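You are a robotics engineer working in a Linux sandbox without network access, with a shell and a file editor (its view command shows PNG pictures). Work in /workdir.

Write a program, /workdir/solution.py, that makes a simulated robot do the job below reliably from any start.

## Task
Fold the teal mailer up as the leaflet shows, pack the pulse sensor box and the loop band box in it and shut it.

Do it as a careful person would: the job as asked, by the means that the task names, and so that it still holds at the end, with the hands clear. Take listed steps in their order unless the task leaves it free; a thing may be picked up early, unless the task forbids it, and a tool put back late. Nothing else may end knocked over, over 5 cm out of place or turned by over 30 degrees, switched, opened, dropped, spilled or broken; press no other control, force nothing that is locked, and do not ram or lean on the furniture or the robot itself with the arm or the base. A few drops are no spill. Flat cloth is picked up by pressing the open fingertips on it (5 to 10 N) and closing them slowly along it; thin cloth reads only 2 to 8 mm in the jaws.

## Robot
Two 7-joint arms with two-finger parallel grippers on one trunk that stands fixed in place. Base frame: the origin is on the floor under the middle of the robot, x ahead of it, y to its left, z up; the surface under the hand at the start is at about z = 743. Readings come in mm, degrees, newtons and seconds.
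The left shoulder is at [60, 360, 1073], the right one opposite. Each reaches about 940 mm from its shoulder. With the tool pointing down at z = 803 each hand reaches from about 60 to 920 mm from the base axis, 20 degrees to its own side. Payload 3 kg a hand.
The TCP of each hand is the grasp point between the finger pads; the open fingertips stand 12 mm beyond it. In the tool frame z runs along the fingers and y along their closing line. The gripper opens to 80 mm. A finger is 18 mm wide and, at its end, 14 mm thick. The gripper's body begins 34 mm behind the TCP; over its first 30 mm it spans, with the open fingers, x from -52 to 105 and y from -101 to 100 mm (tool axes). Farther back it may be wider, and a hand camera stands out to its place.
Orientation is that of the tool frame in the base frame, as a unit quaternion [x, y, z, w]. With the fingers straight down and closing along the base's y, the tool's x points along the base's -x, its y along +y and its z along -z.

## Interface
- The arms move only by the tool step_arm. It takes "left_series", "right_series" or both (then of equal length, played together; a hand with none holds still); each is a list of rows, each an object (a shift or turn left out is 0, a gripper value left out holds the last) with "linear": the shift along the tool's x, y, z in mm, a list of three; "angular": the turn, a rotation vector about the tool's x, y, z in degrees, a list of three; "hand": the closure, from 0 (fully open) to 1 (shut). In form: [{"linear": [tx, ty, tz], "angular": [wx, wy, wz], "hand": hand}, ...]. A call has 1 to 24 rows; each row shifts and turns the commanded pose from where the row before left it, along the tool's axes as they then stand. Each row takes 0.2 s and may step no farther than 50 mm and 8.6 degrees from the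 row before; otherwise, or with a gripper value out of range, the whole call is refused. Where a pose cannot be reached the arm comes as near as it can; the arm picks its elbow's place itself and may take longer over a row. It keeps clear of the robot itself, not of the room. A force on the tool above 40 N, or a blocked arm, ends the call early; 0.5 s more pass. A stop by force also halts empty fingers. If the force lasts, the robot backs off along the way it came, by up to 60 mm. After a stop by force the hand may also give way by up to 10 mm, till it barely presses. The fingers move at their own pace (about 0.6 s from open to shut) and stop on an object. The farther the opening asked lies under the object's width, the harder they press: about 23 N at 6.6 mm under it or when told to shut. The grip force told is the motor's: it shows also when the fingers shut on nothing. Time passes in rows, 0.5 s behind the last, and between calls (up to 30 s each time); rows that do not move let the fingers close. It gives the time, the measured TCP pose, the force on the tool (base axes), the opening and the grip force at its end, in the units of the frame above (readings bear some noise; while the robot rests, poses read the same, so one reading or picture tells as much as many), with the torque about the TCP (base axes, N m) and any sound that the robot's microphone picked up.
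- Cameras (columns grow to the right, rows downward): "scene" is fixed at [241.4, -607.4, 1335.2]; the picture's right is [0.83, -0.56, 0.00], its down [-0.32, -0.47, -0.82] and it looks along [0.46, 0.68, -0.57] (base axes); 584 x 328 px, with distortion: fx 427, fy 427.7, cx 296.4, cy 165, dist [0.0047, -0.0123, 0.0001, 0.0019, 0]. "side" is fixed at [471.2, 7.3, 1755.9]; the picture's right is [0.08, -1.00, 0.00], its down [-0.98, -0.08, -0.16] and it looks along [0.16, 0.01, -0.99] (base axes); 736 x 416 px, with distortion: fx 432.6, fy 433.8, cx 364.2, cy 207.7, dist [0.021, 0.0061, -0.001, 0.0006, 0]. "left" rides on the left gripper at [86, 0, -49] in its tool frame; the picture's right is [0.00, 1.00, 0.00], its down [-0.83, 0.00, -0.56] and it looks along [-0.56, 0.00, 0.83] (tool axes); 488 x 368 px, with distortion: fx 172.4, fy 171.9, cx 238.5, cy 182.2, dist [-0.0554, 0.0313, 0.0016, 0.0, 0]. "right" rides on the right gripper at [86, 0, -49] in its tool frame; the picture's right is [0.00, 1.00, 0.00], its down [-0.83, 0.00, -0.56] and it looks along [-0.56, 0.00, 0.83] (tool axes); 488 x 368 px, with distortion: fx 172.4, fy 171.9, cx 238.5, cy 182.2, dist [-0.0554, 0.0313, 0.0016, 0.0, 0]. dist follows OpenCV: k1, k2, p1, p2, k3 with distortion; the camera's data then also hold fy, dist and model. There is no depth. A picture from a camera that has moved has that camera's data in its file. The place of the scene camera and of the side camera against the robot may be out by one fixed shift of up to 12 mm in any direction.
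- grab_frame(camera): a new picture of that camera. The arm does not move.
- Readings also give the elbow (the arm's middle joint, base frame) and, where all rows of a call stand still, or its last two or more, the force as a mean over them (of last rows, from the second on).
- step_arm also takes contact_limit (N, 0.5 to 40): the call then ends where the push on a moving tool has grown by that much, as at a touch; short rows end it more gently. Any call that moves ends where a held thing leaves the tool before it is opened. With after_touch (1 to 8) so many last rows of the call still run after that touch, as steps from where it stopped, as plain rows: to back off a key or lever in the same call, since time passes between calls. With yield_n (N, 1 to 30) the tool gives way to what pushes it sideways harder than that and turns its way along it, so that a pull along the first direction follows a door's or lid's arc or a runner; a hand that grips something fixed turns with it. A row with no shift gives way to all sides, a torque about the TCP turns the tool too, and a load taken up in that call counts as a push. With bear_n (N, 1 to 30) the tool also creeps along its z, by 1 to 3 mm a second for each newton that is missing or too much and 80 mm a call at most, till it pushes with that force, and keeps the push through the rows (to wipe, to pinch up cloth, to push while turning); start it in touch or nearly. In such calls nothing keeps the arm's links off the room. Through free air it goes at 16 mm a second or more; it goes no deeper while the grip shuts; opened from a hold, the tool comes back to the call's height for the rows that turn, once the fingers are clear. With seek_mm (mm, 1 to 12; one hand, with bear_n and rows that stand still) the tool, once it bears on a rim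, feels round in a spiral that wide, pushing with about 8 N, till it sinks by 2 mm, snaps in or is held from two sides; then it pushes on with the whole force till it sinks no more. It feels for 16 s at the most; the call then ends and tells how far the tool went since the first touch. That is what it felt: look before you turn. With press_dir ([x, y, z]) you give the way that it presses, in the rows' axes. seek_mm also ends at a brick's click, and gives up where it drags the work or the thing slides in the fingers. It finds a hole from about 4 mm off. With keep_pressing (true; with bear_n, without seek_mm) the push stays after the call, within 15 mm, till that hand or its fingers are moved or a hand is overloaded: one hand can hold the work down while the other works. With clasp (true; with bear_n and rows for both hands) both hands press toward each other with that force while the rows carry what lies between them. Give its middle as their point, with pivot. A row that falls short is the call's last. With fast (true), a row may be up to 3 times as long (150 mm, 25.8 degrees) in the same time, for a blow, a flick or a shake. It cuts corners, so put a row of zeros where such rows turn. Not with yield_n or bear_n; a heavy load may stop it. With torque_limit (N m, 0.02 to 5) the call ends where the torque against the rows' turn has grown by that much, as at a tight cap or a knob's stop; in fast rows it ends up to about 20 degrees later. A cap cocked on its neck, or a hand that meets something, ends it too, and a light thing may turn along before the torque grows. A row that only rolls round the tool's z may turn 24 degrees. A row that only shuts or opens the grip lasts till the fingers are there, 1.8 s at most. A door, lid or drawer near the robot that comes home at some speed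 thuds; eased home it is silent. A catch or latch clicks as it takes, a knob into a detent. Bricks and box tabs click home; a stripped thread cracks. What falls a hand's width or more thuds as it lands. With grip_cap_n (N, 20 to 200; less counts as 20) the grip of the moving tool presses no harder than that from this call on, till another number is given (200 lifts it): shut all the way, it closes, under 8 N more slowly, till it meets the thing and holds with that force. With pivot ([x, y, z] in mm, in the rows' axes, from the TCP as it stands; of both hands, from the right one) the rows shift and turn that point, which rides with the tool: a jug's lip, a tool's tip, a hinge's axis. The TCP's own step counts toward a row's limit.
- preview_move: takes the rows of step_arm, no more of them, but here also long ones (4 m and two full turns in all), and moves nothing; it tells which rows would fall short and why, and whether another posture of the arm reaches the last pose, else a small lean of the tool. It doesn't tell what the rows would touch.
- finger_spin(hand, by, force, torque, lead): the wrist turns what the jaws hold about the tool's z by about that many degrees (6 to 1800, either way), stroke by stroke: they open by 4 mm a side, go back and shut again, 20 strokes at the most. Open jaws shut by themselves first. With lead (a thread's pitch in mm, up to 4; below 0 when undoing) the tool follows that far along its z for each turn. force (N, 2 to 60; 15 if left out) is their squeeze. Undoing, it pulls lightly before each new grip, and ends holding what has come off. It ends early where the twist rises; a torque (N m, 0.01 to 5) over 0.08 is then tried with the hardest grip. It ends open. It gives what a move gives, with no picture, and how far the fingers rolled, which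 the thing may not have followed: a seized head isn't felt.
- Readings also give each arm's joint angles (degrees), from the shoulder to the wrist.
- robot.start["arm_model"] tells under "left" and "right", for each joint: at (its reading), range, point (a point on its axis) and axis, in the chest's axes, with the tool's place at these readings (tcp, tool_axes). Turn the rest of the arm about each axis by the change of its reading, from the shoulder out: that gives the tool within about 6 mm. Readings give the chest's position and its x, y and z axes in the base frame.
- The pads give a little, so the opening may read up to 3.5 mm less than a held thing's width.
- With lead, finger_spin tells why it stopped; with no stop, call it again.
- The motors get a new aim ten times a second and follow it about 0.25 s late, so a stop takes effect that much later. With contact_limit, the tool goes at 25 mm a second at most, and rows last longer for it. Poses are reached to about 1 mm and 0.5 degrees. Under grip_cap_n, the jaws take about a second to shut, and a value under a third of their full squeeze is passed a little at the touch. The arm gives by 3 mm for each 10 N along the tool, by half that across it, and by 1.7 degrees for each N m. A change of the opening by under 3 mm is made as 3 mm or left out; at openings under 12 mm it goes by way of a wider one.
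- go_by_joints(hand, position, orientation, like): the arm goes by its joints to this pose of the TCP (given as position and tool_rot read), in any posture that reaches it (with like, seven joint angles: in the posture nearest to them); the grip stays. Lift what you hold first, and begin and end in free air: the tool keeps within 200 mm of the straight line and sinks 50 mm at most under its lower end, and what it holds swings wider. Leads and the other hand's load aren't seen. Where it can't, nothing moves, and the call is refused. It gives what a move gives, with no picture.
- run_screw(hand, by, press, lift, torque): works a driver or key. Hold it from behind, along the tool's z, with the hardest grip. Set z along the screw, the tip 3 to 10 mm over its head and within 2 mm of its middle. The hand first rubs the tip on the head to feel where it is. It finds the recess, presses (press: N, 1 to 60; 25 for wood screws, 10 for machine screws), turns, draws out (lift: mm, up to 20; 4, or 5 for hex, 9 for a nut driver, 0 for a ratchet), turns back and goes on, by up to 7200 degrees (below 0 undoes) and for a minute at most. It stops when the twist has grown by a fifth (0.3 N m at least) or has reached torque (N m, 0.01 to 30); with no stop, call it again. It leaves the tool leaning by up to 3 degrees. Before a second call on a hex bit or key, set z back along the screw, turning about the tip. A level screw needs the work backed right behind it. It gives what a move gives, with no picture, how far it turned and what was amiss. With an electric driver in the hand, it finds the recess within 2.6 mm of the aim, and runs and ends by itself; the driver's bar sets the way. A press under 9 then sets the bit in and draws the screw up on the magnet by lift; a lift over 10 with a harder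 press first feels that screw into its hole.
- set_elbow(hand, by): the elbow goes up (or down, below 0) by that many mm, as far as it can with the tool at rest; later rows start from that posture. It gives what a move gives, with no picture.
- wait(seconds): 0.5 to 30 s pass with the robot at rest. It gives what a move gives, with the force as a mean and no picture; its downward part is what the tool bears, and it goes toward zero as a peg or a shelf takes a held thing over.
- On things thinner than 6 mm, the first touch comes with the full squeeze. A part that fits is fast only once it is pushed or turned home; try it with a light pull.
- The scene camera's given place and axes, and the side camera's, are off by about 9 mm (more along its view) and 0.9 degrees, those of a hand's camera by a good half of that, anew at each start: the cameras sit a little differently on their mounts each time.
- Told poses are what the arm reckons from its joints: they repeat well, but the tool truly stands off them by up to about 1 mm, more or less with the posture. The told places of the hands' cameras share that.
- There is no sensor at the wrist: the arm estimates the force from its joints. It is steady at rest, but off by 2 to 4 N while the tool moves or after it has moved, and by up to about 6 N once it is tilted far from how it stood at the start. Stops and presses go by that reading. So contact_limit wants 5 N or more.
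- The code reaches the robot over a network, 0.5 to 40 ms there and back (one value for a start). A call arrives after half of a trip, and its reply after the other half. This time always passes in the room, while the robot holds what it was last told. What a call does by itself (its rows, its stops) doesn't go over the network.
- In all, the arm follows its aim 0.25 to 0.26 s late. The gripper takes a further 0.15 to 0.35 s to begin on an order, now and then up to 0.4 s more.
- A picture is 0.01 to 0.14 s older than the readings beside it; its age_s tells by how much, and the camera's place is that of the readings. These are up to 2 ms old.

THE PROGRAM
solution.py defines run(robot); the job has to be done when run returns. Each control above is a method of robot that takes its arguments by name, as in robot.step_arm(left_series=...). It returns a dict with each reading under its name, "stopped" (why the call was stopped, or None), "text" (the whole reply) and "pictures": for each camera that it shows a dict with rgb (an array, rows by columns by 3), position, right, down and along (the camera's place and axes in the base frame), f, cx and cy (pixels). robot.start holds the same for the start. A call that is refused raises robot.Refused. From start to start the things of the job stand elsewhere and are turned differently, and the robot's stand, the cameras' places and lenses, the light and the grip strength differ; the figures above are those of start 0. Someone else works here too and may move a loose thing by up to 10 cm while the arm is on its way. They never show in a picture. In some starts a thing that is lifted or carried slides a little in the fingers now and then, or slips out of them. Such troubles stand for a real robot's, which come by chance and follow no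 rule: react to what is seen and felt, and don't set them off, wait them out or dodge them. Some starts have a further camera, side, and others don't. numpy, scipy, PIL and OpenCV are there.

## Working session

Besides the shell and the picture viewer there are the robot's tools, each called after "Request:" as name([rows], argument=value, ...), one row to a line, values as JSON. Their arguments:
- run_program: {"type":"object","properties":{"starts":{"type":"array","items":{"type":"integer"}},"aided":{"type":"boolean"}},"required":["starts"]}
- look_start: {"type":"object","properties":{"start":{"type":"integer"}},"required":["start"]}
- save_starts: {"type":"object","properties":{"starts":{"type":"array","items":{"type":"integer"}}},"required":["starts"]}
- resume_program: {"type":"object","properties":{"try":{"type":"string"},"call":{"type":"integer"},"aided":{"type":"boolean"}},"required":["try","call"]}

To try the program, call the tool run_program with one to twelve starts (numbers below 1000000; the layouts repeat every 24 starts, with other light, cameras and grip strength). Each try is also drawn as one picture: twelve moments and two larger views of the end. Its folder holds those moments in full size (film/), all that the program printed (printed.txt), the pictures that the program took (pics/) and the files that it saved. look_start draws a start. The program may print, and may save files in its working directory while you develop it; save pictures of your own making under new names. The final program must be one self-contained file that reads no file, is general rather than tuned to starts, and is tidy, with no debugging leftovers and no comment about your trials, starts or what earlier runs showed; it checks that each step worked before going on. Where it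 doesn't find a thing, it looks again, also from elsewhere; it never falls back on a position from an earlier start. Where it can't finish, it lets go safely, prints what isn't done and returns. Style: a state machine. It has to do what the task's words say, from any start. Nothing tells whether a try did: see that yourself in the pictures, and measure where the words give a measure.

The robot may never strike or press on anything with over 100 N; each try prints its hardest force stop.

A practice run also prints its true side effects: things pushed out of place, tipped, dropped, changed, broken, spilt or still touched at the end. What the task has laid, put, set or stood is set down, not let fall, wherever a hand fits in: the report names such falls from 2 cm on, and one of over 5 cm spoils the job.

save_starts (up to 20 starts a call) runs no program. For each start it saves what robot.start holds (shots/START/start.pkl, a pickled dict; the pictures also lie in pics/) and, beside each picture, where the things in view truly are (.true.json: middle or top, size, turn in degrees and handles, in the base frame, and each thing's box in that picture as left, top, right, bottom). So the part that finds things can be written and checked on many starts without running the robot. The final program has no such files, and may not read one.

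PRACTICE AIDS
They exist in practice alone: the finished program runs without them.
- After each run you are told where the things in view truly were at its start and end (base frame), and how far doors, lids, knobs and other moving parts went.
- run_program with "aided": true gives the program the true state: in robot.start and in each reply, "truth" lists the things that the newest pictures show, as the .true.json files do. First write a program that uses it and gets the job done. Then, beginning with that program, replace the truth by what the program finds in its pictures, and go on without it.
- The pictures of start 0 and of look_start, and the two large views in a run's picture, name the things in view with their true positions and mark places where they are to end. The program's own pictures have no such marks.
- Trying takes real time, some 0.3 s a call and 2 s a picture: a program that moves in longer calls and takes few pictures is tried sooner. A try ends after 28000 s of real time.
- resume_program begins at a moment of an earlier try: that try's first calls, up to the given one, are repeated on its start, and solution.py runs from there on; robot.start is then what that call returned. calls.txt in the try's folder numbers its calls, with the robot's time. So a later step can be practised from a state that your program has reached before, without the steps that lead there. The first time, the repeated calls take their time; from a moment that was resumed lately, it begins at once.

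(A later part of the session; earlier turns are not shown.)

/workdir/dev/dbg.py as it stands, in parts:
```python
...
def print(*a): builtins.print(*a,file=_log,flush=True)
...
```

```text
truly, at the end (base frame, mm): teal mailer middle [541.0, -67.0, 746.0], turned -86.0 degrees; pulse sensor box middle [544.0, -31.0, 756.0], turned 5.0 degrees; teal mailer inside top [545.0, -66.0, 747.0], turned -86.0 degrees; loop band box middle [549.0, -102.0, 756.0], turned -175.0 degrees; teal mailer left wall top middle [534.0, 28.0, 807.0], turned to 87.8 degrees (shut 90.0, open 0.0); teal mailer left front ear middle [502.0, 26.0, 775.0], turned to 89.5 degrees (shut 90.0, open 0.0); teal mailer right wall top middle [548.0, -161.0, 807.0], turned to 88.5 degrees (shut 90.0, open 0.0); teal mailer right front ear middle [517.0, -164.0, 775.0], turned to 89.5 degrees (shut 90.0, open 0.0); teal mailer left outer wall middle [533.0, 32.0, 777.0], turned to 89.5 degrees (shut 90.0, open 0.0); teal mailer left inner wall middle [534.0, 25.0, 777.0], turned to 91.5 degrees (shut 90.0, open 0.0); teal mailer left lid wing middle [535.0, 16.0, 782.0], turned to 100.3 degrees (shut 90.0, open 0.0); teal mailer right outer wall middle [549.0, -165.0, 777.0], turned to 89.5 degrees (shut 90.0, open 0.0); teal mailer right inner wall middle [548.0, -158.0, 777.0], turned to 90.8 degrees (shut 90.0, open 0.0); teal mailer right lid wing middle [548.0, -149.0, 783.0], turned to 101.8 degrees (shut 90.0, open 0.0); teal mailer left back ear middle [564.0, 31.0, 775.0], turned to 89.5 degrees (shut 90.0, open 0.0); teal mailer right back ear middle [579.0, -159.0, 775.0], turned to 89.5 degrees (shut 90.0, open 0.0)
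truly, parts that move: teal mailer left inner wall turns from 90 (shut) to 0 (open) degrees: 0 at the start, 0 to 108.1 on the way, 91.5 at the end; teal mailer right inner wall turns from 90 (shut) to 0 (open) degrees: 0 at the start, 0 to 108.1 on the way, 90.8 at the end; teal mailer right wall top turns from 90 (shut) to 0 (open) degrees: 0 at the start, -0.1 to 89.8 on the way, 88.5 at the end; teal mailer left wall top turns from 90 (shut) to 0 (open) degrees: 0 at the start, -0.2 to 92.2 on the way, 87.8 at the end; teal mailer left back ear turns from 90 (shut) to 0 (open) degrees: 0 at the start, -45.2 to 141.7 on the way, 89.5 at the end; teal mailer right outer wall turns from 90 (shut) to 0 (open) degrees: -0 at the start, -2.2 to 90.4 on the way, 89.5 at the end; teal mailer right front ear turns from 90 (shut) to 0 (open) degrees: -0 at the start, -44.4 to 144.6 on the way, 89.5 at the end; teal mailer left lid wing turns from 90 (shut) to 0 (open) degrees: 0 at the start, 0 to 170.6 on the way, 100.3 at the end
The mailer is folded, packed and shut.

start 259: the program ran to its end; ended at 861 s after 374 calls; force stops 0; side effects: none; picture: runs/095_start259/film.png
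truly, at the start (base frame, mm): teal mailer middle [642.0, 18.0, 739.0], turned -168.0 degrees; pulse sensor box middle [686.0, 291.0, 746.0], turned 79.0 degrees; teal mailer inside top [642.0, 14.0, 740.0], turned -168.0 degrees; loop band box middle [543.0, -333.0, 746.0], turned -40.0 degrees; teal mailer right lid wing middle [572.0, -175.0, 739.0], turned to 0.0 degrees (shut 90.0, open 0.0); teal mailer tuck flap middle [696.0, -231.0, 739.0], turned to -0.0 degrees (shut 90.0, open 0.0); teal mailer right back ear middle [543.0, -92.0, 739.0], turned to 0.0 degrees (shut 90.0, open 0.0); teal mailer lid middle [679.0, -151.0, 739.0], turned to -0.0 degrees (shut 90.0, open 0.0); teal mailer right front ear middle [506.0, 75.0, 739.0], turned to -0.0 degrees (shut 90.0, open 0.0); teal mailer front wall middle [623.0, 102.0, 739.0], turned to 0.0 degrees (shut 90.0, open 0.0); teal mailer back wall middle [660.0, -68.0, 739.0], turned to -0.0 degrees (shut 90.0, open 0.0); teal mailer right outer wall middle [516.0, -10.0, 739.0], turned to -0.0 degrees (shut 90.0, open 0.0); teal mailer right wall top middle [483.0, -18.0, 739.0], turned to -0.0 degrees (shut 90.0, open 0.0); teal mailer right inner wall middle [450.0, -25.0, 739.0], turned to -0.0 degrees (shut 90.0, open 0.0); teal mailer left lid wing middle [786.0, -128.0, 739.0], turned to 0.0 degrees (shut 90.0, open 0.0); teal mailer left front ear middle [740.0, 127.0, 739.0], turned to -0.0 degrees (shut 90.0, open 0.0)
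truly, at the end (base frame, mm): teal mailer middle [554.0, -72.0, 739.0], turned -95.0 degrees; pulse sensor box middle [564.0, -38.0, 749.0], turned -5.0 degrees; teal mailer inside top [558.0, -72.0, 740.0], turned -95.0 degrees; loop band box middle [556.0, -107.0, 749.0], turned -5.0 degrees; teal mailer right wall top middle [546.0, -167.0, 800.0], turned to 87.3 degrees (shut 90.0, open 0.0); teal mailer right front ear middle [514.0, -164.0, 768.0], turned to 89.5 degrees (shut 90.0, open 0.0); teal mailer left wall top middle [563.0, 23.0, 800.0], turned to 88.1 degrees (shut 90.0, open 0.0); teal mailer left front ear middle [531.0, 26.0, 768.0], turned to 89.5 degrees (shut 90.0, open 0.0); teal mailer right outer wall middle [546.0, -170.0, 770.0], turned to 89.6 degrees (shut 90.0, open 0.0); teal mailer right inner wall middle [546.0, -163.0, 770.0], turned to 92.0 degrees (shut 90.0, open 0.0); teal mailer right lid wing middle [548.0, -154.0, 776.0], turned to 101.3 degrees (shut 90.0, open 0.0); teal mailer left outer wall middle [563.0, 26.0, 770.0], turned to 89.5 degrees (shut 90.0, open 0.0); teal mailer left inner wall middle [562.0, 19.0, 770.0], turned to 91.2 degrees (shut 90.0, open 0.0); teal mailer left lid wing middle [562.0, 10.0, 776.0], turned to 101.5 degrees (shut 90.0, open 0.0); teal mailer right back ear middle [577.0, -169.0, 768.0], turned to 89.5 degrees (shut 90.0, open 0.0); teal mailer left back ear middle [594.0, 20.0, 768.0], turned to 89.5 degrees (shut 90.0, open 0.0)
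truly, parts that move: teal mailer right lid wing turns from 90 (shut) to 0 (open) degrees: 0 at the start, 0 to 170 on the way, 101.3 at the end; teal mailer tuck flap turns from 90 (shut) to 0 (open) degrees: -0 at the start, -0 to 110.1 on the way, 88.1 at the end; teal mailer right back ear turns from 90 (shut) to 0 (open) degrees: 0 at the start, -41.4 to 142.1 on the way, 89.5 at the end; teal mailer lid turns from 90 (shut) to 0 (open) degrees: -0 at the start, -1.2 to 91.5 on the way, 91.5 at the end; teal mailer right front ear turns from 90 (shut) to 0 (open) degrees: -0 at the start, -43.4 to 142.6 on the way, 89.5 at the end; teal mailer front wall turns from 90 (shut) to 0 (open) degrees: 0 at the start, -3.8 to 152 on the way, 89.3 at the end; teal mailer back wall turns from 90 (shut) to 0 (open) degrees: -0 at the start, -1 to 151.2 on the way, 90.9 at the end; teal mailer right outer wall turns from 90 (shut) to 0 (open) degrees: -0 at the start, -2.1 to 90.4 on the way, 89.6 at the end
The mailer is folded, packed and shut.
```

```bash
cd /workdir
python3 - <<'E'
import cv2,glob,numpy as np
T=[]
for s in range(248,260):
    F=sorted(glob.glob(f'/workdir/runs/095_start{s}/pics/*_right.png'))[-2:]
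    im=np.hstack([cv2.imread(f)[20:240,170:340] for f in F]); cv2.putText(im,str(s),(4,16),0,.55,(0,0,255),2); T.append(im)
cv2.imwrite('/workdir/view/c10d.png',np.vstack([np.hstack(T[k:k+4]) for k in (0,4,8)]))
E
md5sum solution.py; grep -ih "force\|stop" runs/095_start25[18]/calls.txt | cut -c1-200 | head -4
```

```text
718ab1df72464822808cf314b9dc3140  solution.py
```

View /workdir/view/c10d.png

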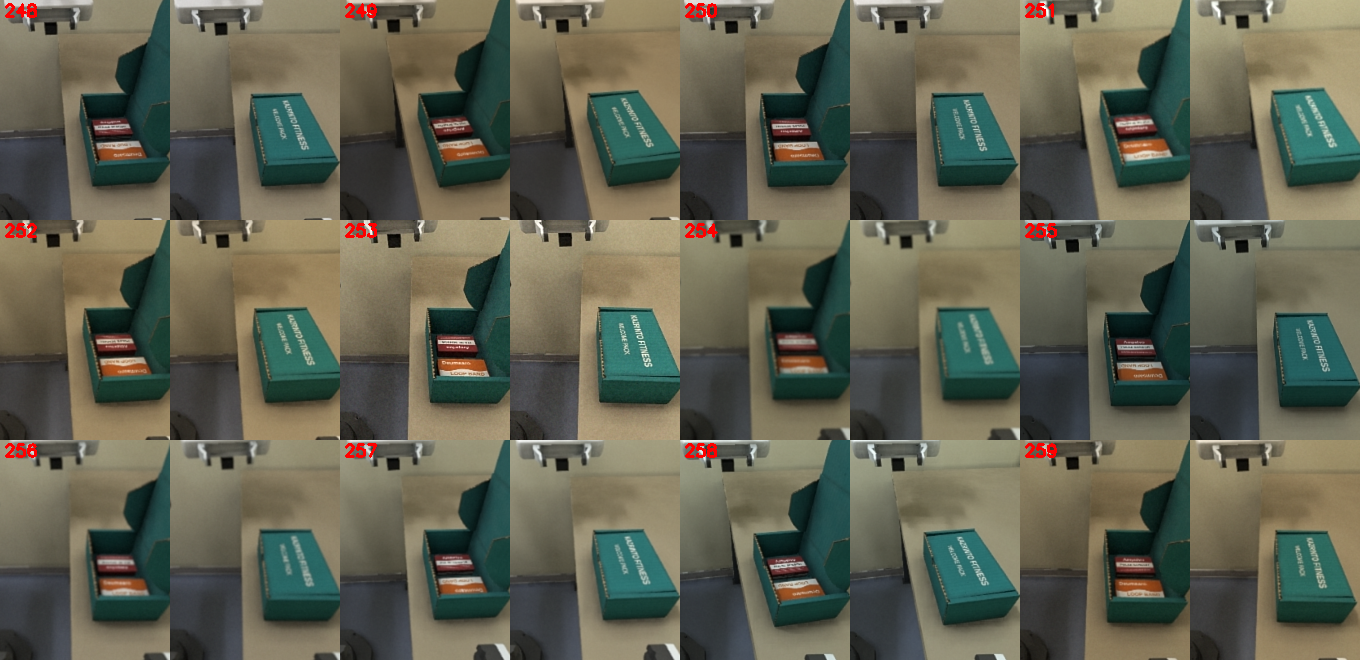

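```bash
cd /workdir && md5sum solution.py bak/dev_095/solution.py 2>/dev/null; python3 -c "import ast;ast.parse(open('solution.py').read());print('parses')"; wc -l solution.py; grep -nE "open\(|truth|imwrite|pickle|np\.load|np\.save" solution.py | head
```

```text
718ab1df72464822808cf314b9dc3140  solution.py
718ab1df72464822808cf314b9dc3140  bak/dev_095/solution.py
parses
1422 solution.py
```

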